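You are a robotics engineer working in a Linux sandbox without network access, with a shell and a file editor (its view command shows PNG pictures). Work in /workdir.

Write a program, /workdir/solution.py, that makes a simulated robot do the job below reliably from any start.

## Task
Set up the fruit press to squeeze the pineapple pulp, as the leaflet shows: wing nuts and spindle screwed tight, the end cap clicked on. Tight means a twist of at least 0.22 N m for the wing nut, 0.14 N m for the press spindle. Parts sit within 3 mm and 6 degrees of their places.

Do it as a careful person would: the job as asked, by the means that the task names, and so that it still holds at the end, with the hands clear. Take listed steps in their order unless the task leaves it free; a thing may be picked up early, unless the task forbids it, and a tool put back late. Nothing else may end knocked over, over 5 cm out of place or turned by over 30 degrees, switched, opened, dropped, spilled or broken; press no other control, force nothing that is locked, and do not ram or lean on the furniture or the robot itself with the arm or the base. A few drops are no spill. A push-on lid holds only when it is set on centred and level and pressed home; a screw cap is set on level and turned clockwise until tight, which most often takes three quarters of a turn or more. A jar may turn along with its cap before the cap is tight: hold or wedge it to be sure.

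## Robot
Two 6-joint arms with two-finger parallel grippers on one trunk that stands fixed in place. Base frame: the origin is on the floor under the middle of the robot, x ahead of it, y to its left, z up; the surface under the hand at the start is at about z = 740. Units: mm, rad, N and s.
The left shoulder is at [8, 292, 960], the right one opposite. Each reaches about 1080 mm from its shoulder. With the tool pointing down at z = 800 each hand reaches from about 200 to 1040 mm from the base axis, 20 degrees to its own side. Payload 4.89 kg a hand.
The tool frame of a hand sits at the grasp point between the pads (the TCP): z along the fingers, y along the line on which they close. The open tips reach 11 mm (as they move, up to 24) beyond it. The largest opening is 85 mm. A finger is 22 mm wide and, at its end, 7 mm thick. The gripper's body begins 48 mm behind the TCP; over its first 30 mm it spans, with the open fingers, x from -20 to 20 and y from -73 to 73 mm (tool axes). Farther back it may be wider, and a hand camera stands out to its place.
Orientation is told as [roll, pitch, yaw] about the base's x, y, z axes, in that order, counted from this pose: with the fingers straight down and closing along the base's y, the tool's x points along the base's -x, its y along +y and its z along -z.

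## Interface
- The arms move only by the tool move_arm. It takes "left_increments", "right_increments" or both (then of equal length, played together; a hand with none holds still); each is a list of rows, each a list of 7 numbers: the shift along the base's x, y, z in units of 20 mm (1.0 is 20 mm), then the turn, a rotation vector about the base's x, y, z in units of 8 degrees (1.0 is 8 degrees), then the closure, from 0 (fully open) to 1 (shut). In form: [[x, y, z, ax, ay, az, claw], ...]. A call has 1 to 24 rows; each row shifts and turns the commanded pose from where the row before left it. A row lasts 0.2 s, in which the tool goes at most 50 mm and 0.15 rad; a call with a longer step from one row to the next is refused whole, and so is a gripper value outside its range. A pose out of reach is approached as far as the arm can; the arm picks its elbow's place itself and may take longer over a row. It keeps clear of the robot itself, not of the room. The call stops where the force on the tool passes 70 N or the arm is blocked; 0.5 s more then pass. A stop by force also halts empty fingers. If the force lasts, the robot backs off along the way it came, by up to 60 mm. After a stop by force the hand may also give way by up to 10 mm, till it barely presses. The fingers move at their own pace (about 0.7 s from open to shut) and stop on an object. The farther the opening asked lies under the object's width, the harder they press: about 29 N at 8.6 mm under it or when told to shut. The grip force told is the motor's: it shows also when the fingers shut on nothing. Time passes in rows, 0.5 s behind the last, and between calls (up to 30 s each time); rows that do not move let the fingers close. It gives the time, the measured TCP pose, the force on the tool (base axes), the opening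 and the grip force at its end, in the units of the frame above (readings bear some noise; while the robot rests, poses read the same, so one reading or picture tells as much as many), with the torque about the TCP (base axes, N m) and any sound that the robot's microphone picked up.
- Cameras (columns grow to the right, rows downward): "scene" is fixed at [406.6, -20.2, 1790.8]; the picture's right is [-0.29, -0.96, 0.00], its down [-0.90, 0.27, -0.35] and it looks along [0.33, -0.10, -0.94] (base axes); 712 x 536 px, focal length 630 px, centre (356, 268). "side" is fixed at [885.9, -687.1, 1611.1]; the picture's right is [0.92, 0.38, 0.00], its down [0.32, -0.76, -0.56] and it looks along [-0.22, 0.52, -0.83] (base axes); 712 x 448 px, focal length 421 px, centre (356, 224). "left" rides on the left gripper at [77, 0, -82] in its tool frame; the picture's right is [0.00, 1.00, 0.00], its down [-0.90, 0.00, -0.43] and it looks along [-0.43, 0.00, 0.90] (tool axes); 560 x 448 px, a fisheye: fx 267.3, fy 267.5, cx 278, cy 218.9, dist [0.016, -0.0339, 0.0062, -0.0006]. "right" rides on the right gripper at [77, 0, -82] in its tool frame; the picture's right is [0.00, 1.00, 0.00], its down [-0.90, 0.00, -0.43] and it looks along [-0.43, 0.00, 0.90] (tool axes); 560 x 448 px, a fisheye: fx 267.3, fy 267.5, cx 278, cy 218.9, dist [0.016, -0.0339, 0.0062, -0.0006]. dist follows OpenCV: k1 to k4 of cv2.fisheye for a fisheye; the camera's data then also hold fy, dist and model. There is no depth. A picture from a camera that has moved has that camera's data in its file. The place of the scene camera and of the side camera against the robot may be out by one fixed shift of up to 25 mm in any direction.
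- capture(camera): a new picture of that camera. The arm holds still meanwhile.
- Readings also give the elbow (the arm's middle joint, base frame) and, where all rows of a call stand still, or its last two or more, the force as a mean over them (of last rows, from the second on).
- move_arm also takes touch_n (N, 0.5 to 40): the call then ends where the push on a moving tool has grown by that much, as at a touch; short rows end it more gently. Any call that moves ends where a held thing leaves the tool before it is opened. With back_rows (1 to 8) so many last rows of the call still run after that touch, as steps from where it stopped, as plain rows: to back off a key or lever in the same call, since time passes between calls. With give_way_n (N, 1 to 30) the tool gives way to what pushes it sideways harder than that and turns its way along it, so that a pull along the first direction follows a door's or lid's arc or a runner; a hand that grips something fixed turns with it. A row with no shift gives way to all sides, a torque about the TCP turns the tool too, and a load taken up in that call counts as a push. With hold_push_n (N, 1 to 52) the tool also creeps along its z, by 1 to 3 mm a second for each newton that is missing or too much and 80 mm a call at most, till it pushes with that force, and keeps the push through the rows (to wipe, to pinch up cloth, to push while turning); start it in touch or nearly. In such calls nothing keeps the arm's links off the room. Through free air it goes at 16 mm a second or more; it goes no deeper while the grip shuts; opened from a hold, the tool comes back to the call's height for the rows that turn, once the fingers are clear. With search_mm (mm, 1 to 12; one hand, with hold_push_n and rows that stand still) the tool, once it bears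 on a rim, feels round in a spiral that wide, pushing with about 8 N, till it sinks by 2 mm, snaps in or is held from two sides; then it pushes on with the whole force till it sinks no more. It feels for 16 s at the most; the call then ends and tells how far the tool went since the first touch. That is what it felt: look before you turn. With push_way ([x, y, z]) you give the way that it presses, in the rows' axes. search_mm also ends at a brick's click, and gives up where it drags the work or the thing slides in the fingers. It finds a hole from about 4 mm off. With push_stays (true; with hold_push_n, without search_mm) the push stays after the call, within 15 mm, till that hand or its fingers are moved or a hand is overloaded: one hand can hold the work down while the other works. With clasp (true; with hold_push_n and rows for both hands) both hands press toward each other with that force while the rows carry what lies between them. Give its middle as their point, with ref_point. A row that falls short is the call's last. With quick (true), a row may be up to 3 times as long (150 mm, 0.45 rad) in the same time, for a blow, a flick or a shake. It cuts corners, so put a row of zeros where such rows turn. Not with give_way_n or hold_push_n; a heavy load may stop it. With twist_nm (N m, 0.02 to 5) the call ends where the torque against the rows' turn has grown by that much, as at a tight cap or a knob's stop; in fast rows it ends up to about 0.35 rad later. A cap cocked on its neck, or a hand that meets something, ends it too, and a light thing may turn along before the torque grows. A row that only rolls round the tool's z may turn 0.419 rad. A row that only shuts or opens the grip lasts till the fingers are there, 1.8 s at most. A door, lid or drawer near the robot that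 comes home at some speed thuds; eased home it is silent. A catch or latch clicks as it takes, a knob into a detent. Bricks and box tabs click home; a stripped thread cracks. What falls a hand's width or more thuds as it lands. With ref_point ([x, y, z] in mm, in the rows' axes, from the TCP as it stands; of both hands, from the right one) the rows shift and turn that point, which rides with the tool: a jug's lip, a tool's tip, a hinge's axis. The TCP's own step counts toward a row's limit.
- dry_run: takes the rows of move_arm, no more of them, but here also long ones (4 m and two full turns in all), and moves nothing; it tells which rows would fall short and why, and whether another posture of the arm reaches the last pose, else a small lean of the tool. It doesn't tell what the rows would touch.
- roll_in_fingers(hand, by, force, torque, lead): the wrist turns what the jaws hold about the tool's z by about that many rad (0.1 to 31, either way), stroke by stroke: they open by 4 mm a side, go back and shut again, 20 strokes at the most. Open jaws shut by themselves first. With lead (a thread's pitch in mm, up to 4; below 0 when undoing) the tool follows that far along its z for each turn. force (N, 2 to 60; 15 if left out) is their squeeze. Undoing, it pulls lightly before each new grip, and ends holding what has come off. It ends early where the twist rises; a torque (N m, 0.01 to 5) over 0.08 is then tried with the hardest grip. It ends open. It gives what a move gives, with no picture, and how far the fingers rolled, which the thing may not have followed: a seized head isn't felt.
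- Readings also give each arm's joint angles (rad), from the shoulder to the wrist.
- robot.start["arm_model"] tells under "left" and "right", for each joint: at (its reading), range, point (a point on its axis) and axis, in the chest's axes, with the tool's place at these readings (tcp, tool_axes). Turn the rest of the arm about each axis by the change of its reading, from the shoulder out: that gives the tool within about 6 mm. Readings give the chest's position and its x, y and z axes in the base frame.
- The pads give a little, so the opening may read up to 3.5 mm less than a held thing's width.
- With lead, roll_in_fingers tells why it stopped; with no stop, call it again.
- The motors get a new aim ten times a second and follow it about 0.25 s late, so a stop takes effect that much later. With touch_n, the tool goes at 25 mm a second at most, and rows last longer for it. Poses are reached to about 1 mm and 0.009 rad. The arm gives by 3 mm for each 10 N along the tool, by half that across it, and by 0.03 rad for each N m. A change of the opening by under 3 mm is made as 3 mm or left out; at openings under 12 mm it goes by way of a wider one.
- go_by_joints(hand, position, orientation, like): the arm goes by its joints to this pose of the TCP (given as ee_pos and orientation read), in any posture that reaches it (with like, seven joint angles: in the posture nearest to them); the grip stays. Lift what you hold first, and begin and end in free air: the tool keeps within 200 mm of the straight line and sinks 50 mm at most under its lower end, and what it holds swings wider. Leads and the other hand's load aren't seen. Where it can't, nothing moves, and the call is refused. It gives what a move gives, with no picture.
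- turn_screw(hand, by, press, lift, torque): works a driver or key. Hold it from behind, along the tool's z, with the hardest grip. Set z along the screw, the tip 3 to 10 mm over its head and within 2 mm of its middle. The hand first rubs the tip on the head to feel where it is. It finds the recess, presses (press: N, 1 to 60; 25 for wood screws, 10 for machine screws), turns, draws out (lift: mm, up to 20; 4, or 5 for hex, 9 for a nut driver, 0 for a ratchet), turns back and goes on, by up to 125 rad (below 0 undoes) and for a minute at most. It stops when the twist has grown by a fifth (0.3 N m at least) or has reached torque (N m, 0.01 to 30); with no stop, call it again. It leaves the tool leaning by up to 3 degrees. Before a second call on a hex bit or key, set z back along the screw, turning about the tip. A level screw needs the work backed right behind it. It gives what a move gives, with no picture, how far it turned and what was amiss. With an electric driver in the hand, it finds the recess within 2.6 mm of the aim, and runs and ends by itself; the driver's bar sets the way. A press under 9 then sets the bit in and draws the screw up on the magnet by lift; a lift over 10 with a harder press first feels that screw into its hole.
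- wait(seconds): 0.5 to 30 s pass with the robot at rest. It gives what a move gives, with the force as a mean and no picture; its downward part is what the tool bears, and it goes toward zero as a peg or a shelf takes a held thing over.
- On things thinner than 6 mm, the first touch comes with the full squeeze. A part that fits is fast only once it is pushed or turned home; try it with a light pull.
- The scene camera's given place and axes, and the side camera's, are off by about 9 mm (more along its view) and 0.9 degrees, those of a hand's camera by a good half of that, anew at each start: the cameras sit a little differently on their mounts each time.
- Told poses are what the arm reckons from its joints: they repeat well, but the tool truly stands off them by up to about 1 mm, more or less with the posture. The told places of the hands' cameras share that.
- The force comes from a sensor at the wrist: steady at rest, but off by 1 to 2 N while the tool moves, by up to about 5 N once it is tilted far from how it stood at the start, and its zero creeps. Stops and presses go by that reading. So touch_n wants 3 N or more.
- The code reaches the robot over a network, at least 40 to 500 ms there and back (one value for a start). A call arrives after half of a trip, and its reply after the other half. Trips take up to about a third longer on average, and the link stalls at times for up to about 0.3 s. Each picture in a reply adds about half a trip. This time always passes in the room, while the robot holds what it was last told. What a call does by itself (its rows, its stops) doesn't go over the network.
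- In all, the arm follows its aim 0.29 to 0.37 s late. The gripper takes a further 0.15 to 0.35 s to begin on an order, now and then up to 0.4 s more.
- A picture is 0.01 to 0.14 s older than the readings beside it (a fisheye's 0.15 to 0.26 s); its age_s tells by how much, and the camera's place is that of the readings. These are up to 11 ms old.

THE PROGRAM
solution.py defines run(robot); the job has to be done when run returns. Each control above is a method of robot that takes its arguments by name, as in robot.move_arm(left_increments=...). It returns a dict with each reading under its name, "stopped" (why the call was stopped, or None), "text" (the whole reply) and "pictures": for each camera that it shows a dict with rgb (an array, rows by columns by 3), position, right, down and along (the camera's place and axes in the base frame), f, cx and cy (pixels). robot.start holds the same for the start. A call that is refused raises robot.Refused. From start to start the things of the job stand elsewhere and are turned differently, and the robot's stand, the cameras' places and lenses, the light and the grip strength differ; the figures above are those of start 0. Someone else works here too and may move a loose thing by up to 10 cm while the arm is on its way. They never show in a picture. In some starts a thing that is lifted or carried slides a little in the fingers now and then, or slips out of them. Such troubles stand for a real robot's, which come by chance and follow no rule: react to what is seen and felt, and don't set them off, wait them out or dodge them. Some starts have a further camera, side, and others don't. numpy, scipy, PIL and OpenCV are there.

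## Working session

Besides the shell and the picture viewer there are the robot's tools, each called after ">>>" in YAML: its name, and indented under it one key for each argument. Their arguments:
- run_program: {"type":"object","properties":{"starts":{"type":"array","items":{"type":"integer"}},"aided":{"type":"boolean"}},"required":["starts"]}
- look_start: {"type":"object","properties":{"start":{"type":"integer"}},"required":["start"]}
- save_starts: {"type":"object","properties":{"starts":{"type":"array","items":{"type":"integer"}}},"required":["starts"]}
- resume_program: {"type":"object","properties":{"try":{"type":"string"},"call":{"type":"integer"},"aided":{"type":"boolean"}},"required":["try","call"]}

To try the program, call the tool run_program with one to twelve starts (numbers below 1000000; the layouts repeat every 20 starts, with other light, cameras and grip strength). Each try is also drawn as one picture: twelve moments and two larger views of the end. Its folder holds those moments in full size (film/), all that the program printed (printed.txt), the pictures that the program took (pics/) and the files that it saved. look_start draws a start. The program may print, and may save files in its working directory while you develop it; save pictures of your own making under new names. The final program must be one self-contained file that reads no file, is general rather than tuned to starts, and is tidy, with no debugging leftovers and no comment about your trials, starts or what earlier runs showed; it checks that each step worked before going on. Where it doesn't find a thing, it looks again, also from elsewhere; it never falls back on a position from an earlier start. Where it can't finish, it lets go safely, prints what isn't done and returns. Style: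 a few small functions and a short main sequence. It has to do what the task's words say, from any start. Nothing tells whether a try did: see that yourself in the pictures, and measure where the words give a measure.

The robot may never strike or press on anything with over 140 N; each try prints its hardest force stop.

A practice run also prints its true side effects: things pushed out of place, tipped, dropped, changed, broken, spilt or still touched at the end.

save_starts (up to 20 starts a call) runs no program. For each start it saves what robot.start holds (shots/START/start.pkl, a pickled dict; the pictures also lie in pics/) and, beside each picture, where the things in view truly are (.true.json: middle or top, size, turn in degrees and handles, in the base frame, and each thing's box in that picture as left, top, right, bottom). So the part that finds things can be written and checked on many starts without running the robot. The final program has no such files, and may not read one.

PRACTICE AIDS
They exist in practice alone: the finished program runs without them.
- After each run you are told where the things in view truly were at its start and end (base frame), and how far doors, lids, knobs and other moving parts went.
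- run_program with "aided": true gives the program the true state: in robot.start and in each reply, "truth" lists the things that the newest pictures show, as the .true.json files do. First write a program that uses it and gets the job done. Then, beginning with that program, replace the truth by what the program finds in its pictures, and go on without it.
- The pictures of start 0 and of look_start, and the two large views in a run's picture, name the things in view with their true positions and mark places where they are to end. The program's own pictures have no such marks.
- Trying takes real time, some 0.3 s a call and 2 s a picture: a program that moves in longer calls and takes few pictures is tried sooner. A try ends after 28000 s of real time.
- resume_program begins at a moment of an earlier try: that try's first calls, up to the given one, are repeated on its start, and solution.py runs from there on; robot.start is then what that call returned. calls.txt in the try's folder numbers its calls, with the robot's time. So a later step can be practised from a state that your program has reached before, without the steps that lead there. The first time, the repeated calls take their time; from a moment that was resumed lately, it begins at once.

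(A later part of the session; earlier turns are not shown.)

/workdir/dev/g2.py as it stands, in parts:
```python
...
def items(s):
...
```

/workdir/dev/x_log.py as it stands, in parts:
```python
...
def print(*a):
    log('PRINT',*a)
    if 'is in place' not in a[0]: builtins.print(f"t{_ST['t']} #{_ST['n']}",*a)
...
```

>>> run_program:
  starts: [144,145,146,147,148,149,150,151,152,153,154,155]

```text
start 144: the program ran to its end; ended at 1156 s after 501 calls; force stops 0; side effects: none; picture: runs/033_start144/film.png
truly, at the start (base frame, mm): press frame middle [544.0, -31.0, 858.0], turned -177.0 degrees; juice glass middle [656.0, 154.0, 765.0], turned 103.0 degrees; juice pan middle [806.0, 188.0, 753.0], turned -113.0 degrees; perforated sleeve middle [766.0, 348.0, 775.0], turned 98.0 degrees; pineapple pulp bundle middle [542.0, 180.0, 763.0], turned -100.0 degrees; wooden piston middle [597.0, 375.0, 763.0], turned 29.0 degrees; crossbar middle [612.0, -331.0, 752.0], turned -89.0 degrees; thick washer middle [526.0, -284.0, 758.0], turned -93.0 degrees; thick washer middle [523.0, -334.0, 758.0], turned -93.0 degrees; hand wheel middle [710.0, -456.0, 748.0], turned 176.0 degrees; wing nut middle [520.0, -389.0, 758.0], turned -3.0 degrees; wing nut middle [518.0, -439.0, 758.0], turned -3.0 degrees; press spindle middle [723.0, -125.0, 801.0], turned -103.0 degrees; end cap middle [515.0, -486.0, 757.0], turned -93.0 degrees; small saucer middle [542.0, 180.0, 748.0], turned -100.0 degrees; parts board middle [521.0, -384.0, 748.0], turned -93.0 degrees
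truly, at the end (base frame, mm): press frame middle [544.0, -31.0, 858.0], turned -177.0 degrees; juice glass middle [541.0, 40.0, 771.0], turned 31.0 degrees; juice pan middle [546.0, -48.0, 823.0], turned -177.0 degrees; perforated sleeve middle [545.0, -64.0, 849.0], turned 71.0 degrees; pineapple pulp bundle middle [546.0, -65.0, 832.0], turned -112.0 degrees; wooden piston middle [546.0, -64.0, 873.0], turned -13.0 degrees; crossbar middle [546.0, -64.0, 952.0], turned 3.0 degrees; thick washer middle [636.0, -60.0, 960.0], turned -75.0 degrees; thick washer middle [456.0, -68.0, 960.0], turned -57.0 degrees; hand wheel middle [546.0, -64.0, 990.0], turned -151.0 degrees; wing nut middle [636.0, -60.0, 973.0], turned 94.0 degrees; wing nut middle [456.0, -68.0, 973.0], turned 99.0 degrees; press spindle middle [546.0, -64.0, 954.0], turned -62.0 degrees; end cap middle [546.0, -64.0, 1009.0], turned -58.0 degrees; parts board middle [521.0, -384.0, 748.0], turned -93.0 degrees; white bearing middle [480.0, -735.0, 758.0], turned -90.0 degrees
The glass is in place.
The pan is in place.
The pulp is in place.
Setback: the sleeve is not where it was.
The sleeve is in place.
The piston is in place.
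The crossbar is in place.
The washer is in place.
The washer is in place.
The wing nut is in place.
The wing nut is in place.
The spindle is in place.
The wheel is in place.
The cap is in place.

start 145: the program ran to its end; ended at 876 s after 473 calls; force stops 0; side effects: none; picture: runs/033_start145/film.png
truly, at the start (base frame, mm): press frame middle [721.0, -99.0, 858.0], turned -94.0 degrees; juice glass middle [680.0, 103.0, 765.0], turned 58.0 degrees; juice pan middle [823.0, 129.0, 753.0], turned -94.0 degrees; perforated sleeve middle [779.0, 277.0, 775.0], turned 111.0 degrees; pineapple pulp bundle middle [622.0, 217.0, 763.0], turned -84.0 degrees; wooden piston middle [568.0, 83.0, 763.0], turned 62.0 degrees; crossbar middle [709.0, -362.0, 752.0], turned -75.0 degrees; thick washer middle [576.0, -293.0, 758.0], turned -93.0 degrees; thick washer middle [574.0, -343.0, 758.0], turned -93.0 degrees; hand wheel middle [839.0, -429.0, 748.0], turned 97.0 degrees; wing nut middle [572.0, -398.0, 758.0], turned -3.0 degrees; wing nut middle [570.0, -448.0, 758.0], turned -3.0 degrees; press spindle middle [841.0, -285.0, 801.0], turned -71.0 degrees; end cap middle [567.0, -495.0, 757.0], turned -93.0 degrees; small saucer middle [622.0, 217.0, 748.0], turned -84.0 degrees; parts board middle [572.0, -393.0, 748.0], turned -93.0 degrees
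truly, at the end (base frame, mm): press frame middle [721.0, -99.0, 858.0], turned -94.0 degrees; juice glass middle [650.0, -95.0, 771.0], turned 69.0 degrees; juice pan middle [738.0, -101.0, 823.0], turned -94.0 degrees; perforated sleeve middle [754.0, -102.0, 849.0], turned 77.0 degrees; pineapple pulp bundle middle [754.0, -102.0, 832.0], turned -117.0 degrees; wooden piston middle [754.0, -102.0, 873.0], turned 44.0 degrees; crossbar middle [754.0, -102.0, 952.0], turned 86.0 degrees; thick washer middle [760.0, -13.0, 960.0], turned -82.0 degrees; thick washer middle [748.0, -192.0, 960.0], turned -79.0 degrees; hand wheel middle [754.0, -102.0, 990.0], turned 124.0 degrees; wing nut middle [760.0, -12.0, 973.0], turned 99.0 degrees; wing nut middle [748.0, -191.0, 973.0], turned 91.0 degrees; press spindle middle [754.0, -102.0, 954.0], turned -165.0 degrees; end cap middle [754.0, -102.0, 1009.0], turned -63.0 degrees; parts board middle [572.0, -393.0, 748.0], turned -93.0 degrees; cracker tray middle [665.0, 665.0, 761.0], turned -90.0 degrees
The glass is in place.
The pan is in place.
The pulp is in place.
The sleeve is in place.
The piston is in place.
The crossbar is in place.
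The washer is in place.
The washer is in place.
The wing nut is in place.
The wing nut is in place.
The spindle is in place.
The wheel is in place.
The cap is in place.

start 146: the program ran to its end; ended at 965 s after 472 calls; force stops 0; side effects: none; picture: runs/033_start146/film.png
truly, at the start (base frame, mm): press frame middle [732.0, -118.0, 858.0], turned -82.0 degrees; juice glass middle [529.0, 62.0, 765.0], turned 61.0 degrees; juice pan middle [733.0, 121.0, 753.0], turned 86.0 degrees; perforated sleeve middle [678.0, 280.0, 775.0], turned -85.0 degrees; pineapple pulp bundle middle [562.0, 205.0, 763.0], turned -89.0 degrees; wooden piston middle [545.0, 325.0, 763.0], turned -90.0 degrees; crossbar middle [731.0, -383.0, 752.0], turned 175.0 degrees; thick washer middle [556.0, -260.0, 758.0], turned -100.0 degrees; thick washer middle [547.0, -310.0, 758.0], turned -100.0 degrees; hand wheel middle [700.0, -546.0, 748.0], turned 159.0 degrees; wing nut middle [538.0, -364.0, 758.0], turned -10.0 degrees; wing nut middle [529.0, -413.0, 758.0], turned -10.0 degrees; press spindle middle [675.0, -304.0, 801.0], turned -103.0 degrees; end cap middle [521.0, -459.0, 757.0], turned -100.0 degrees; parts board middle [539.0, -359.0, 748.0], turned -100.0 degrees; spindle block middle [675.0, -304.0, 762.0], turned -103.0 degrees
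truly, at the end (base frame, mm): press frame middle [732.0, -118.0, 858.0], turned -82.0 degrees; juice glass middle [662.0, -128.0, 771.0], turned 100.0 degrees; juice pan middle [750.0, -116.0, 823.0], turned -82.0 degrees; perforated sleeve middle [765.0, -114.0, 849.0], turned -107.0 degrees; pineapple pulp bundle middle [765.0, -113.0, 832.0], turned -96.0 degrees; wooden piston middle [765.0, -114.0, 873.0], turned -112.0 degrees; crossbar middle [766.0, -113.0, 952.0], turned -82.0 degrees; thick washer middle [752.0, -24.0, 960.0], turned -84.0 degrees; thick washer middle [778.0, -203.0, 960.0], turned -99.0 degrees; hand wheel middle [766.0, -113.0, 990.0], turned -161.0 degrees; wing nut middle [752.0, -24.0, 973.0], turned 91.0 degrees; wing nut middle [778.0, -203.0, 973.0], turned 74.0 degrees; press spindle middle [766.0, -113.0, 954.0], turned 163.0 degrees; end cap middle [766.0, -113.0, 1009.0], turned -67.0 degrees; parts board middle [539.0, -359.0, 748.0], turned -100.0 degrees; cracker tray middle [615.0, 665.0, 761.0], turned -90.0 degrees
The glass is in place.
The pan is in place.
The pulp is in place.
The sleeve is in place.
The piston is in place.
The crossbar is in place.
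The washer is in place.
The washer is in place.
The wing nut is in place.
The wing nut is in place.
The spindle is in place.
The wheel is in place.
The cap is in place.

start 147: the program ran to its end; ended at 1912 s after 704 calls; force stops 0; side effects: none; picture: runs/033_start147/film.png
truly, at the start (base frame, mm): press frame middle [586.0, -54.0, 858.0], turned -87.0 degrees; juice glass middle [400.0, -114.0, 765.0], turned -15.0 degrees; juice pan middle [624.0, 189.0, 753.0], turned 0.0 degrees; perforated sleeve middle [771.0, 169.0, 775.0], turned 24.0 degrees; pineapple pulp bundle middle [481.0, 245.0, 763.0], turned -97.0 degrees; wooden piston middle [440.0, 373.0, 763.0], turned 127.0 degrees; crossbar middle [556.0, -356.0, 752.0], turned -78.0 degrees; thick washer middle [421.0, -220.0, 758.0], turned -81.0 degrees; thick washer middle [428.0, -269.0, 758.0], turned -81.0 degrees; hand wheel middle [681.0, -402.0, 748.0], turned 3.0 degrees; wing nut middle [436.0, -324.0, 758.0], turned 9.0 degrees; wing nut middle [444.0, -373.0, 758.0], turned 9.0 degrees; press spindle middle [651.0, -287.0, 801.0], turned -113.0 degrees; end cap middle [451.0, -420.0, 757.0], turned -81.0 degrees; parts board middle [435.0, -319.0, 748.0], turned -81.0 degrees; spindle block middle [651.0, -287.0, 762.0], turned -113.0 degrees
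truly, at the end (base frame, mm): press frame middle [586.0, -54.0, 858.0], turned -87.0 degrees; juice glass middle [516.0, -58.0, 771.0], turned -43.0 degrees; juice pan middle [605.0, -53.0, 823.0], turned -87.0 degrees; perforated sleeve middle [619.0, -52.0, 849.0], turned 12.0 degrees; pineapple pulp bundle middle [619.0, -53.0, 832.0], turned -125.0 degrees; wooden piston middle [619.0, -53.0, 873.0], turned 85.0 degrees; crossbar middle [619.0, -53.0, 952.0], turned 93.0 degrees; thick washer middle [616.0, 37.0, 960.0], turned -74.0 degrees; thick washer middle [624.0, -143.0, 960.0], turned -65.0 degrees; hand wheel middle [704.0, -83.0, 785.0], turned -98.0 degrees; wing nut middle [615.0, 37.0, 973.0], turned 105.0 degrees; wing nut middle [624.0, -142.0, 973.0], turned 92.0 degrees; press spindle middle [619.0, -53.0, 954.0], turned 158.0 degrees; end cap middle [451.0, -420.0, 757.0], turned -81.0 degrees; parts board middle [436.0, -319.0, 748.0], turned -81.0 degrees; white bearing middle [430.0, -735.0, 758.0], turned -90.0 degrees
The glass is in place.
The pan is in place.
The pulp is in place.
The sleeve is in place.
The piston is in place.
The crossbar is in place.
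The washer is in place.
The washer is in place.
The wing nut is in place.
The wing nut is in place.
The spindle is in place.
Setback: the wheel has slipped out of the fingers.
Stopped: the wheel is not to be seen. Not done: wheel, cap.

start 148: the program ran to its end; ended at 1042 s after 469 calls; force stops 0; side effects: none; picture: runs/033_start148/film.png
truly, at the start (base frame, mm): press frame middle [723.0, 69.0, 858.0], turned 93.0 degrees; juice glass middle [546.0, 446.0, 765.0], turned -176.0 degrees; juice pan middle [760.0, 276.0, 753.0], turned -93.0 degrees; perforated sleeve middle [837.0, 428.0, 775.0], turned 133.0 degrees; pineapple pulp bundle middle [582.0, 299.0, 763.0], turned -77.0 degrees; wooden piston middle [699.0, 424.0, 763.0], turned 3.0 degrees; crossbar middle [713.0, -174.0, 752.0], turned -78.0 degrees; thick washer middle [610.0, -102.0, 758.0], turned -103.0 degrees; thick washer middle [599.0, -151.0, 758.0], turned -103.0 degrees; hand wheel middle [757.0, -394.0, 748.0], turned -125.0 degrees; wing nut middle [587.0, -205.0, 758.0], turned -13.0 degrees; wing nut middle [576.0, -254.0, 758.0], turned -13.0 degrees; press spindle middle [840.0, -185.0, 801.0], turned -81.0 degrees; end cap middle [566.0, -299.0, 757.0], turned -103.0 degrees; small saucer middle [582.0, 299.0, 748.0], turned -77.0 degrees; blue bearing middle [680.0, -635.0, 763.0], turned -90.0 degrees
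truly, at the end (base frame, mm): press frame middle [723.0, 69.0, 858.0], turned 93.0 degrees; juice glass middle [793.0, 72.0, 771.0], turned 171.0 degrees; juice pan middle [705.0, 68.0, 823.0], turned 93.0 degrees; perforated sleeve middle [689.0, 67.0, 849.0], turned 91.0 degrees; pineapple pulp bundle middle [690.0, 68.0, 832.0], turned -89.0 degrees; wooden piston middle [690.0, 67.0, 873.0], turned -24.0 degrees; crossbar middle [690.0, 68.0, 952.0], turned 93.0 degrees; thick washer middle [694.0, -23.0, 960.0], turned -74.0 degrees; thick washer middle [685.0, 158.0, 960.0], turned -73.0 degrees; hand wheel middle [690.0, 68.0, 990.0], turned -80.0 degrees; wing nut middle [694.0, -23.0, 973.0], turned 89.0 degrees; wing nut middle [685.0, 157.0, 973.0], turned 75.0 degrees; press spindle middle [690.0, 68.0, 954.0], turned -160.0 degrees; end cap middle [690.0, 68.0, 1009.0], turned -73.0 degrees; white bearing middle [580.0, -635.0, 758.0], turned -90.0 degrees; small saucer middle [582.0, 299.0, 748.0], turned -77.0 degrees
The glass is in place.
The pan is in place.
The pulp is in place.
The sleeve is in place.
The piston is in place.
The crossbar is in place.
The washer is in place.
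The washer is in place.
The wing nut is in place.
The wing nut is in place.
The spindle is in place.
The wheel is in place.
The cap is in place.

start 149: the program ran to its end; ended at 1294 s after 610 calls; force stops 0; side effects: none; picture: runs/033_start149/film.png
truly, at the start (base frame, mm): press frame middle [812.0, -89.0, 858.0], turned -107.0 degrees; juice glass middle [589.0, 104.0, 765.0], turned 60.0 degrees; juice pan middle [893.0, 158.0, 753.0], turned -87.0 degrees; perforated sleeve middle [878.0, 291.0, 775.0], turned 84.0 degrees; pineapple pulp bundle middle [631.0, 214.0, 763.0], turned -92.0 degrees; wooden piston middle [732.0, 333.0, 763.0], turned -109.0 degrees; crossbar middle [778.0, -362.0, 752.0], turned -77.0 degrees; thick washer middle [638.0, -295.0, 758.0], turned -96.0 degrees; thick washer middle [633.0, -345.0, 758.0], turned -96.0 degrees; hand wheel middle [903.0, -532.0, 748.0], turned 53.0 degrees; wing nut middle [627.0, -400.0, 758.0], turned -6.0 degrees; wing nut middle [622.0, -449.0, 758.0], turned -6.0 degrees; press spindle middle [890.0, -284.0, 801.0], turned -96.0 degrees; end cap middle [617.0, -496.0, 757.0], turned -96.0 degrees; small saucer middle [631.0, 214.0, 748.0], turned -92.0 degrees; parts board middle [628.0, -395.0, 748.0], turned -96.0 degrees
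truly, at the end (base frame, mm): press frame middle [811.0, -89.0, 858.0], turned -107.0 degrees; juice glass middle [744.0, -68.0, 771.0], turned 57.0 degrees; juice pan middle [827.0, -94.0, 823.0], turned -107.0 degrees; perforated sleeve middle [843.0, -98.0, 849.0], turned 21.0 degrees; pineapple pulp bundle middle [843.0, -98.0, 832.0], turned -124.0 degrees; wooden piston middle [843.0, -98.0, 873.0], turned -127.0 degrees; crossbar middle [843.0, -98.0, 952.0], turned 73.0 degrees; thick washer middle [869.0, -13.0, 960.0], turned -58.0 degrees; thick washer middle [816.0, -185.0, 960.0], turned -77.0 degrees; hand wheel middle [843.0, -98.0, 990.0], turned 81.0 degrees; wing nut middle [870.0, -13.0, 973.0], turned 46.0 degrees; wing nut middle [816.0, -185.0, 973.0], turned 84.0 degrees; press spindle middle [843.0, -98.0, 954.0], turned -26.0 degrees; end cap middle [843.0, -98.0, 1009.0], turned -63.0 degrees; parts board middle [628.0, -395.0, 748.0], turned -96.0 degrees
The glass is in place.
The pan is in place.
The pulp is in place.
The sleeve is in place.
The piston is in place.
The crossbar is in place.
The washer is in place.
The washer is in place.
The wing nut is in place.
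The wing nut is in place.
The spindle is in place.
The wheel is in place.
The cap is in place.

start 150: the program ran to its end; ended at 930 s after 471 calls; force stops 0; side effects: none; picture: runs/033_start150/film.png
truly, at the start (base frame, mm): press frame middle [514.0, 4.0, 858.0], turned -174.0 degrees; juice glass middle [624.0, 233.0, 765.0], turned 102.0 degrees; juice pan middle [784.0, 160.0, 753.0], turned -157.0 degrees; perforated sleeve middle [669.0, 339.0, 775.0], turned -126.0 degrees; pineapple pulp bundle middle [442.0, 301.0, 763.0], turned -107.0 degrees; wooden piston middle [467.0, 424.0, 763.0], turned -96.0 degrees; crossbar middle [541.0, -346.0, 752.0], turned -97.0 degrees; thick washer middle [408.0, -163.0, 758.0], turned -85.0 degrees; thick washer middle [413.0, -213.0, 758.0], turned -85.0 degrees; hand wheel middle [694.0, -274.0, 748.0], turned 125.0 degrees; wing nut middle [417.0, -268.0, 758.0], turned 5.0 degrees; wing nut middle [421.0, -317.0, 758.0], turned 5.0 degrees; press spindle middle [711.0, -127.0, 801.0], turned -95.0 degrees; end cap middle [425.0, -364.0, 757.0], turned -85.0 degrees; leaflet middle [892.0, -331.0, 873.0], turned -88.0 degrees; spindle block middle [711.0, -127.0, 762.0], turned -95.0 degrees
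truly, at the end (base frame, mm): press frame middle [514.0, 4.0, 858.0], turned -174.0 degrees; juice glass middle [506.0, 74.0, 771.0], turned 19.0 degrees; juice pan middle [517.0, -14.0, 823.0], turned -173.0 degrees; perforated sleeve middle [518.0, -30.0, 849.0], turned -160.0 degrees; pineapple pulp bundle middle [519.0, -29.0, 832.0], turned -145.0 degrees; wooden piston middle [519.0, -29.0, 873.0], turned -147.0 degrees; crossbar middle [519.0, -29.0, 952.0], turned -174.0 degrees; thick washer middle [608.0, -19.0, 960.0], turned -71.0 degrees; thick washer middle [429.0, -40.0, 960.0], turned -81.0 degrees; hand wheel middle [519.0, -28.0, 990.0], turned 145.0 degrees; wing nut middle [607.0, -19.0, 973.0], turned 99.0 degrees; wing nut middle [428.0, -39.0, 973.0], turned 116.0 degrees; press spindle middle [519.0, -29.0, 954.0], turned -39.0 degrees; end cap middle [519.0, -29.0, 1009.0], turned -54.0 degrees; small saucer middle [442.0, 301.0, 748.0], turned -107.0 degrees; white bearing middle [430.0, -685.0, 758.0], turned -90.0 degrees
The glass is in place.
The pan is in place.
The pulp is in place.
The sleeve is in place.
The piston is in place.
The crossbar is in place.
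The washer is in place.
The washer is in place.
The wing nut is in place.
The wing nut is in place.
The spindle is in place.
The wheel is in place.
The cap is in place.

start 151: the program ran to its end; ended at 994 s after 463 calls; force stops 0; side effects: none; picture: runs/033_start151/film.png
truly, at the start (base frame, mm): press frame middle [666.0, 36.0, 858.0], turned 88.0 degrees; juice glass middle [486.0, -21.0, 765.0], turned -12.0 degrees; juice pan middle [867.0, 233.0, 753.0], turned -4.0 degrees; perforated sleeve middle [824.0, 419.0, 775.0], turned -52.0 degrees; pineapple pulp bundle middle [542.0, 278.0, 763.0], turned -121.0 degrees; wooden piston middle [517.0, 417.0, 763.0], turned -96.0 degrees; crossbar middle [685.0, -235.0, 752.0], turned -98.0 degrees; thick washer middle [502.0, -108.0, 758.0], turned -91.0 degrees; thick washer middle [501.0, -158.0, 758.0], turned -91.0 degrees; hand wheel middle [814.0, -301.0, 748.0], turned 1.0 degrees; wing nut middle [499.0, -213.0, 758.0], turned -1.0 degrees; wing nut middle [498.0, -263.0, 758.0], turned -1.0 degrees; press spindle middle [804.0, -166.0, 801.0], turned -106.0 degrees; end cap middle [497.0, -310.0, 757.0], turned -91.0 degrees; small saucer middle [542.0, 278.0, 748.0], turned -121.0 degrees; parts board middle [500.0, -208.0, 748.0], turned -91.0 degrees
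truly, at the end (base frame, mm): press frame middle [665.0, 36.0, 858.0], turned 88.0 degrees; juice glass middle [737.0, 34.0, 771.0], turned -45.0 degrees; juice pan middle [648.0, 36.0, 823.0], turned 88.0 degrees; perforated sleeve middle [632.0, 37.0, 849.0], turned -99.0 degrees; pineapple pulp bundle middle [633.0, 37.0, 832.0], turned -136.0 degrees; wooden piston middle [633.0, 37.0, 873.0], turned -128.0 degrees; crossbar middle [633.0, 37.0, 952.0], turned -92.0 degrees; thick washer middle [630.0, -53.0, 960.0], turned -79.0 degrees; thick washer middle [635.0, 126.0, 960.0], turned -63.0 degrees; hand wheel middle [633.0, 38.0, 990.0], turned 29.0 degrees; wing nut middle [629.0, -53.0, 973.0], turned 94.0 degrees; wing nut middle [636.0, 127.0, 973.0], turned 103.0 degrees; press spindle middle [633.0, 37.0, 954.0], turned 171.0 degrees; end cap middle [633.0, 37.0, 1009.0], turned -62.0 degrees; white bearing middle [530.0, -635.0, 758.0], turned -90.0 degrees; white bearing middle [580.0, -635.0, 758.0], turned -90.0 degrees
The glass is in place.
The pan is in place.
The pulp is in place.
The sleeve is in place.
The piston is in place.
The crossbar is in place.
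The washer is in place.
The washer is in place.
The wing nut is in place.
The wing nut is in place.
The spindle is in place.
The wheel is in place.
The cap is in place.

start 152: the program ran to its end; ended at 1005 s after 501 calls; force stops 0; side effects: none; picture: runs/033_start152/film.png
truly, at the start (base frame, mm): press frame middle [721.0, -104.0, 858.0], turned -85.0 degrees; juice glass middle [524.0, -63.0, 765.0], turned -27.0 degrees; juice pan middle [809.0, 114.0, 753.0], turned -81.0 degrees; perforated sleeve middle [782.0, 273.0, 775.0], turned -169.0 degrees; pineapple pulp bundle middle [579.0, 152.0, 763.0], turned -58.0 degrees; wooden piston middle [599.0, 293.0, 763.0], turned -67.0 degrees; crossbar middle [654.0, -445.0, 752.0], turned 77.0 degrees; thick washer middle [499.0, -257.0, 758.0], turned -90.0 degrees; thick washer middle [499.0, -307.0, 758.0], turned -90.0 degrees; hand wheel middle [792.0, -445.0, 748.0], turned -163.0 degrees; wing nut middle [499.0, -362.0, 758.0], turned 0.0 degrees; wing nut middle [499.0, -412.0, 758.0], turned 0.0 degrees; press spindle middle [794.0, -305.0, 801.0], turned -88.0 degrees; end cap middle [499.0, -459.0, 757.0], turned -90.0 degrees; parts board middle [499.0, -357.0, 748.0], turned -90.0 degrees; small saucer middle [579.0, 152.0, 748.0], turned -58.0 degrees
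truly, at the end (base frame, mm): press frame middle [721.0, -104.0, 858.0], turned -85.0 degrees; juice glass middle [650.0, -111.0, 771.0], turned -50.0 degrees; juice pan middle [738.0, -103.0, 823.0], turned -85.0 degrees; perforated sleeve middle [754.0, -102.0, 849.0], turned 166.0 degrees; pineapple pulp bundle middle [753.0, -102.0, 832.0], turned -68.0 degrees; wooden piston middle [754.0, -102.0, 873.0], turned -92.0 degrees; crossbar middle [754.0, -101.0, 952.0], turned -84.0 degrees; thick washer middle [746.0, -12.0, 960.0], turned -86.0 degrees; thick washer middle [763.0, -191.0, 960.0], turned -85.0 degrees; hand wheel middle [754.0, -102.0, 990.0], turned -128.0 degrees; wing nut middle [746.0, -11.0, 973.0], turned 93.0 degrees; wing nut middle [762.0, -191.0, 973.0], turned 82.0 degrees; press spindle middle [754.0, -101.0, 954.0], turned -174.0 degrees; end cap middle [754.0, -101.0, 1009.0], turned -39.0 degrees; parts board middle [500.0, -364.0, 748.0], turned -90.0 degrees; cracker tray middle [615.0, 665.0, 761.0], turned -90.0 degrees
The glass is in place.
The pan is in place.
The pulp is in place.
The sleeve is in place.
The piston is in place.
The crossbar is in place.
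The washer is in place.
The washer is in place.
Setback: the wing nut is not where it was.
The wing nut is in place.
The wing nut is in place.
The spindle is in place.
The wheel is in place.
The cap is in place.

start 153: the program ran to its end; ended at 873 s after 470 calls; force stops 0; side effects: none; picture: runs/033_start153/film.png
truly, at the start (base frame, mm): press frame middle [685.0, -3.0, 858.0], turned 81.0 degrees; juice glass middle [505.0, -27.0, 765.0], turned 128.0 degrees; juice pan middle [772.0, 236.0, 753.0], turned -89.0 degrees; perforated sleeve middle [802.0, 397.0, 775.0], turned -114.0 degrees; pineapple pulp bundle middle [549.0, 296.0, 763.0], turned -109.0 degrees; wooden piston middle [486.0, 159.0, 763.0], turned -126.0 degrees; crossbar middle [645.0, -259.0, 752.0], turned -84.0 degrees; thick washer middle [514.0, -186.0, 758.0], turned -86.0 degrees; thick washer middle [517.0, -236.0, 758.0], turned -86.0 degrees; hand wheel middle [706.0, -450.0, 748.0], turned -154.0 degrees; wing nut middle [521.0, -291.0, 758.0], turned 4.0 degrees; wing nut middle [524.0, -341.0, 758.0], turned 4.0 degrees; press spindle middle [726.0, -211.0, 801.0], turned -78.0 degrees; end cap middle [527.0, -388.0, 757.0], turned -86.0 degrees; parts board middle [521.0, -286.0, 748.0], turned -86.0 degrees; spindle block middle [726.0, -211.0, 762.0], turned -78.0 degrees
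truly, at the end (base frame, mm): press frame middle [685.0, -3.0, 858.0], turned 81.0 degrees; juice glass middle [755.0, -15.0, 771.0], turned 88.0 degrees; juice pan middle [669.0, -1.0, 823.0], turned 81.0 degrees; perforated sleeve middle [652.0, 3.0, 849.0], turned -168.0 degrees; pineapple pulp bundle middle [653.0, 2.0, 832.0], turned -133.0 degrees; wooden piston middle [653.0, 2.0, 873.0], turned -135.0 degrees; crossbar middle [653.0, 3.0, 952.0], turned 81.0 degrees; thick washer middle [638.0, -86.0, 960.0], turned -86.0 degrees; thick washer middle [668.0, 91.0, 960.0], turned -54.0 degrees; hand wheel middle [652.0, 3.0, 990.0], turned -118.0 degrees; wing nut middle [638.0, -87.0, 973.0], turned 94.0 degrees; wing nut middle [668.0, 91.0, 973.0], turned 108.0 degrees; press spindle middle [653.0, 3.0, 954.0], turned -175.0 degrees; end cap middle [653.0, 3.0, 1009.0], turned -54.0 degrees; white bearing middle [530.0, -685.0, 758.0], turned -90.0 degrees; small saucer middle [549.0, 296.0, 748.0], turned -109.0 degrees
The glass is in place.
The pan is in place.
The pulp is in place.
The sleeve is in place.
The piston is in place.
The crossbar is in place.
The washer is in place.
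The washer is in place.
The wing nut is in place.
The wing nut is in place.
The spindle is in place.
The wheel is in place.
The cap is in place.

start 154: the program ran to its end; ended at 1281 s after 628 calls; force stops 0; side effects: none; picture: runs/033_start154/film.png
truly, at the start (base frame, mm): press frame middle [771.0, 58.0, 858.0], turned -71.0 degrees; juice glass middle [592.0, 463.0, 765.0], turned -100.0 degrees; juice pan middle [857.0, 301.0, 753.0], turned -84.0 degrees; perforated sleeve middle [789.0, 446.0, 775.0], turned 162.0 degrees; pineapple pulp bundle middle [630.0, 278.0, 763.0], turned -91.0 degrees; wooden piston middle [682.0, 465.0, 763.0], turned -94.0 degrees; crossbar middle [749.0, -246.0, 752.0], turned -91.0 degrees; thick washer middle [655.0, -126.0, 758.0], turned -93.0 degrees; thick washer middle [653.0, -176.0, 758.0], turned -93.0 degrees; hand wheel middle [869.0, -269.0, 748.0], turned -125.0 degrees; wing nut middle [650.0, -231.0, 758.0], turned -3.0 degrees; wing nut middle [647.0, -281.0, 758.0], turned -3.0 degrees; press spindle middle [887.0, -158.0, 801.0], turned -88.0 degrees; end cap middle [644.0, -328.0, 757.0], turned -93.0 degrees; small saucer middle [630.0, 279.0, 748.0], turned -91.0 degrees; parts board middle [650.0, -226.0, 748.0], turned -93.0 degrees
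truly, at the end (base frame, mm): press frame middle [771.0, 58.0, 858.0], turned -71.0 degrees; juice glass middle [703.0, 36.0, 771.0], turned -92.0 degrees; juice pan middle [788.0, 63.0, 823.0], turned -72.0 degrees; perforated sleeve middle [803.0, 68.0, 849.0], turned 135.0 degrees; pineapple pulp bundle middle [802.0, 69.0, 832.0], turned -103.0 degrees; wooden piston middle [803.0, 68.0, 873.0], turned -124.0 degrees; crossbar middle [803.0, 69.0, 952.0], turned -71.0 degrees; thick washer middle [774.0, 154.0, 960.0], turned -86.0 degrees; thick washer middle [830.0, -17.0, 960.0], turned -91.0 degrees; hand wheel middle [803.0, 69.0, 990.0], turned -106.0 degrees; wing nut middle [774.0, 154.0, 973.0], turned 58.0 degrees; wing nut middle [831.0, -17.0, 973.0], turned 48.0 degrees; press spindle middle [803.0, 69.0, 954.0], turned -44.0 degrees; end cap middle [803.0, 69.0, 1009.0], turned -71.0 degrees; white bearing middle [630.0, -635.0, 758.0], turned -90.0 degrees; white bearing middle [680.0, -635.0, 758.0], turned -90.0 degrees
The glass is in place.
The pan is in place.
The pulp is in place.
The sleeve is in place.
The piston is in place.
The crossbar is in place.
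The washer is in place.
The washer is in place.
The wing nut is in place.
The wing nut is in place.
The spindle is in place.
The wheel is in place.
The cap is in place.

start 155: the program ran to its end; ended at 1132 s after 528 calls; force stops 0; side effects: none; picture: runs/033_start155/film.png
truly, at the start (base frame, mm): press frame middle [597.0, 60.0, 858.0], turned 152.0 degrees; juice glass middle [844.0, 177.0, 765.0], turned 48.0 degrees; juice pan middle [669.0, 285.0, 753.0], turned -90.0 degrees; perforated sleeve middle [852.0, 413.0, 775.0], turned 17.0 degrees; pineapple pulp bundle middle [474.0, 375.0, 763.0], turned -94.0 degrees; wooden piston middle [633.0, 411.0, 763.0], turned -19.0 degrees; crossbar middle [656.0, -441.0, 752.0], turned -6.0 degrees; thick washer middle [510.0, -158.0, 758.0], turned -99.0 degrees; thick washer middle [502.0, -207.0, 758.0], turned -99.0 degrees; hand wheel middle [672.0, -312.0, 748.0], turned 176.0 degrees; wing nut middle [494.0, -262.0, 758.0], turned -9.0 degrees; wing nut middle [486.0, -311.0, 758.0], turned -9.0 degrees; press spindle middle [733.0, -185.0, 801.0], turned -70.0 degrees; end cap middle [479.0, -357.0, 757.0], turned -99.0 degrees; parts board middle [494.0, -257.0, 748.0], turned -99.0 degrees; small saucer middle [474.0, 375.0, 748.0], turned -94.0 degrees
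truly, at the end (base frame, mm): press frame middle [597.0, 60.0, 858.0], turned 152.0 degrees; juice glass middle [631.0, 123.0, 771.0], turned 125.0 degrees; juice pan middle [589.0, 45.0, 823.0], turned 153.0 degrees; perforated sleeve middle [583.0, 31.0, 849.0], turned 4.0 degrees; pineapple pulp bundle middle [582.0, 31.0, 832.0], turned -106.0 degrees; wooden piston middle [583.0, 31.0, 873.0], turned -31.0 degrees; crossbar middle [582.0, 31.0, 952.0], turned -28.0 degrees; thick washer middle [662.0, -11.0, 960.0], turned -75.0 degrees; thick washer middle [503.0, 72.0, 960.0], turned -55.0 degrees; hand wheel middle [582.0, 32.0, 990.0], turned -153.0 degrees; wing nut middle [662.0, -11.0, 973.0], turned 84.0 degrees; wing nut middle [502.0, 73.0, 973.0], turned 103.0 degrees; press spindle middle [582.0, 31.0, 954.0], turned 2.0 degrees; end cap middle [582.0, 31.0, 1009.0], turned -59.0 degrees; small saucer middle [474.0, 375.0, 748.0], turned -94.0 degrees; white bearing middle [480.0, -635.0, 758.0], turned -90.0 degrees
The glass is in place.
The pan is in place.
The pulp is in place.
The sleeve is in place.
The piston is in place.
The crossbar is in place.
The washer is in place.
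Setback: the washer does not go into its place.
The washer is in place.
The wing nut is in place.
The wing nut is in place.
The spindle is in place.
The wheel is in place.
The cap is in place.
```

```bash
cd /workdir; cmp solution.py dev/solution_033.py && echo same; ls runs/033_start147/pics | grep png | sed -e 's/.png//' | tail -100 | tr '\n' ' ' | cut -c1-1100; tail -5 runs/033_start147/calls.txt
```

```text
same
183_right 187_right 189_right 191_right 196_right 198_right 201_right 205_right 208_right 210_right 212_right 218_right 220_right 222_right 227_right 230_right 232_right 234_right 313_right 317_right 320_right 322_right 324_right 402_right 406_right 410_right 412_right 414_right 464_right 468_right 475_right 477_right 479_right 485_right 489_right 493_right 498_right 501_right 504_right 509_right 512_right 515_right 519_right 523_right 526_right 529_left 531_left 533_left 535_left 538_right 540_right 542_right 545_right 551_left 558_left 564_left 572_right 577_right 582_right 588_right 593_right 598_right 604_right 609_right 614_right 618_right 620_right 622_right 627_right 632_right 638_right 642_right 645_right 648_right 653_right 656_right 659_right 664_right 669_right 675_right 679_left 681_left 683_left 685_left 688_right 690_right 692_right 694_right 701_left 707_left 713_left 719_right 725_right 730_right 735_right 740_right 746_right 752_right 757_right 762_right 
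700 1892.0 s capture
701 1902.2 s move_arm
702 1906.5 s move_arm
703 1907.3 s move_arm
704 1911.9 s move_arm
```

View /workdir/runs/033_start147/film.png

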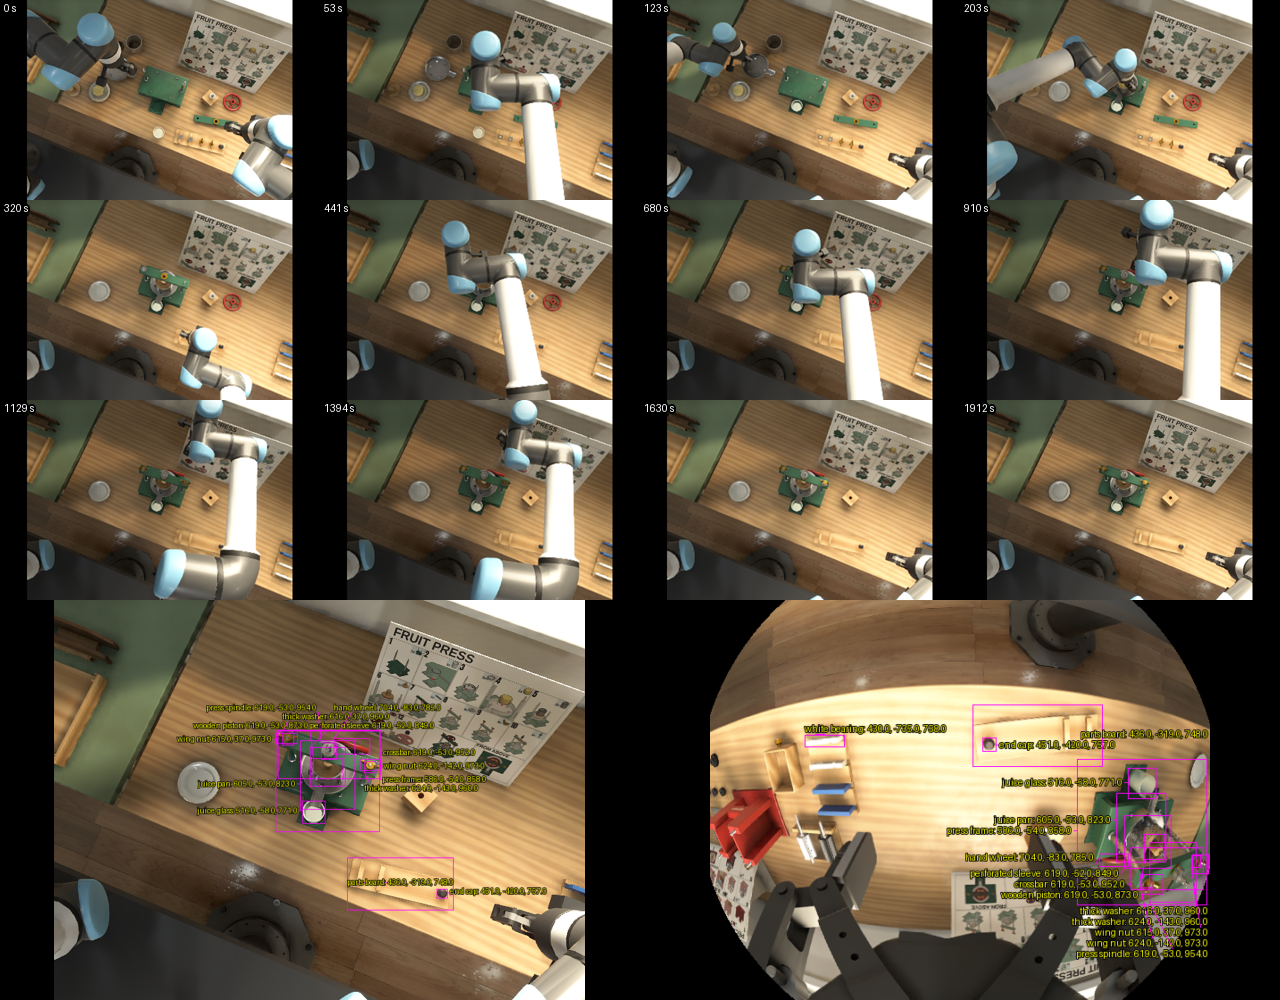

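```bash
cd /workdir; python3 - <<'EOF'
import numpy as np
# true end places from the run's reply: frame x,y,yaw | glass | pan x,y,yaw | sleeve pulp piston bar spindle wheel cap | bar yaw | washers | nuts
R={144:"544 -31 -177 541 40 546 -48 -177 545 -64 546 -65 546 -64 546 -64 546 -64 546 -64 546 -64 3 636 -60 456 -68 636 -60 456 -68",
145:"721 -99 -94 650 -95 738 -101 -94 754 -102 754 -102 754 -102 754 -102 754 -102 754 -102 754 -102 86 760 -13 748 -192 760 -12 748 -191",
146:"732 -118 -82 662 -128 750 -116 -82 765 -114 765 -113 765 -114 766 -113 766 -113 766 -113 766 -113 -82 752 -24 778 -203 752 -24 778 -203",
148:"723 69 93 793 72 705 68 93 689 67 690 68 690 67 690 68 690 68 690 68 690 68 93 694 -23 685 158 694 -23 685 157",
149:"811 -89 -107 744 -68 827 -94 -107 843 -98 843 -98 843 -98 843 -98 843 -98 843 -98 843 -98 73 869 -13 816 -185 870 -13 816 -185",
150:"514 4 -174 506 74 517 -14 -173 518 -30 519 -29 519 -29 519 -29 519 -29 519 -28 519 -29 -174 608 -19 429 -40 607 -19 428 -39",
151:"665 36 88 737 34 648 36 88 632 37 633 37 633 37 633 37 633 37 633 38 633 37 -92 630 -53 635 126 629 -53 636 127",
152:"721 -104 -85 650 -111 738 -103 -85 754 -102 753 -102 754 -102 754 -101 754 -101 754 -102 754 -101 -84 746 -12 763 -191 746 -11 762 -191",
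153:"685 -3 81 755 -15 669 -1 81 652 3 653 2 653 2 653 3 653 3 652 3 653 3 81 638 -86 668 91 638 -87 668 91",
154:"771 58 -71 703 36 788 63 -72 803 68 802 69 803 68 803 69 803 69 803 69 803 69 -71 774 154 830 -17 774 154 831 -17",
155:"597 60 152 631 123 589 45 153 583 31 582 31 583 31 582 31 582 31 582 32 582 31 -28 662 -11 503 72 662 -11 502 73"}
for k,s in R.items():
    v=np.array(s.split(),float);t=np.radians(v[2]);y=np.array([-np.sin(t),np.cos(t)]);nuts=v[27:].reshape(2,2);o=nuts.mean(0)
    d=[np.linalg.norm(v[3:5]-(o-104*y)),np.linalg.norm(v[5:7]-(o-16*y)),*np.linalg.norm(v[8:22].reshape(-1,2)-o,axis=1),*np.linalg.norm(v[23:27].reshape(2,2)-nuts,axis=1)]
    print(k,f'worst {max(d):.1f} mm, {max(abs((v[7]-v[2]+180)%360-180),abs((v[22]-v[2]+90)%180-90)):.0f} deg')
EOF
cmp solution.py runs/033_start155/solution.py && echo "solution.py is the program that was run"; grep -n -E "open\(|pickle|truth|imwrite|sleep" solution.py; wc -l solution.py
```

```text
144 worst 1.0 mm, 0 deg
145 worst 1.0 mm, 0 deg
146 worst 1.1 mm, 0 deg
148 worst 1.1 mm, 0 deg
149 worst 1.0 mm, 0 deg
150 worst 1.8 mm, 1 deg
151 worst 1.4 mm, 0 deg
152 worst 1.4 mm, 1 deg
153 worst 1.4 mm, 0 deg
154 worst 1.8 mm, 1 deg
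155 worst 1.4 mm, 1 deg
solution.py is the program that was run
1333 solution.py
```

View /workdir/runs/033_start155/film.png

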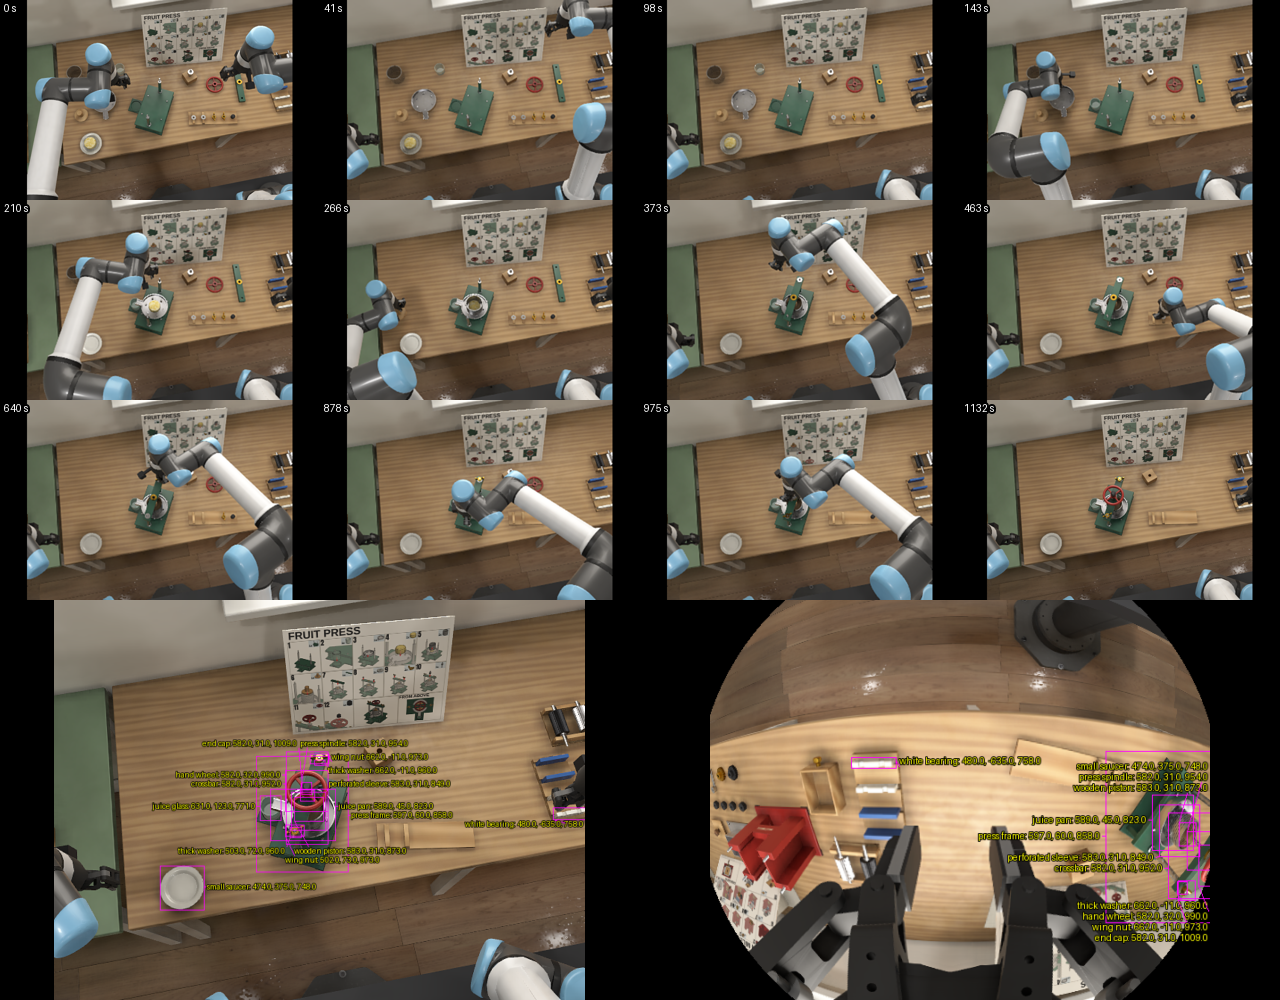

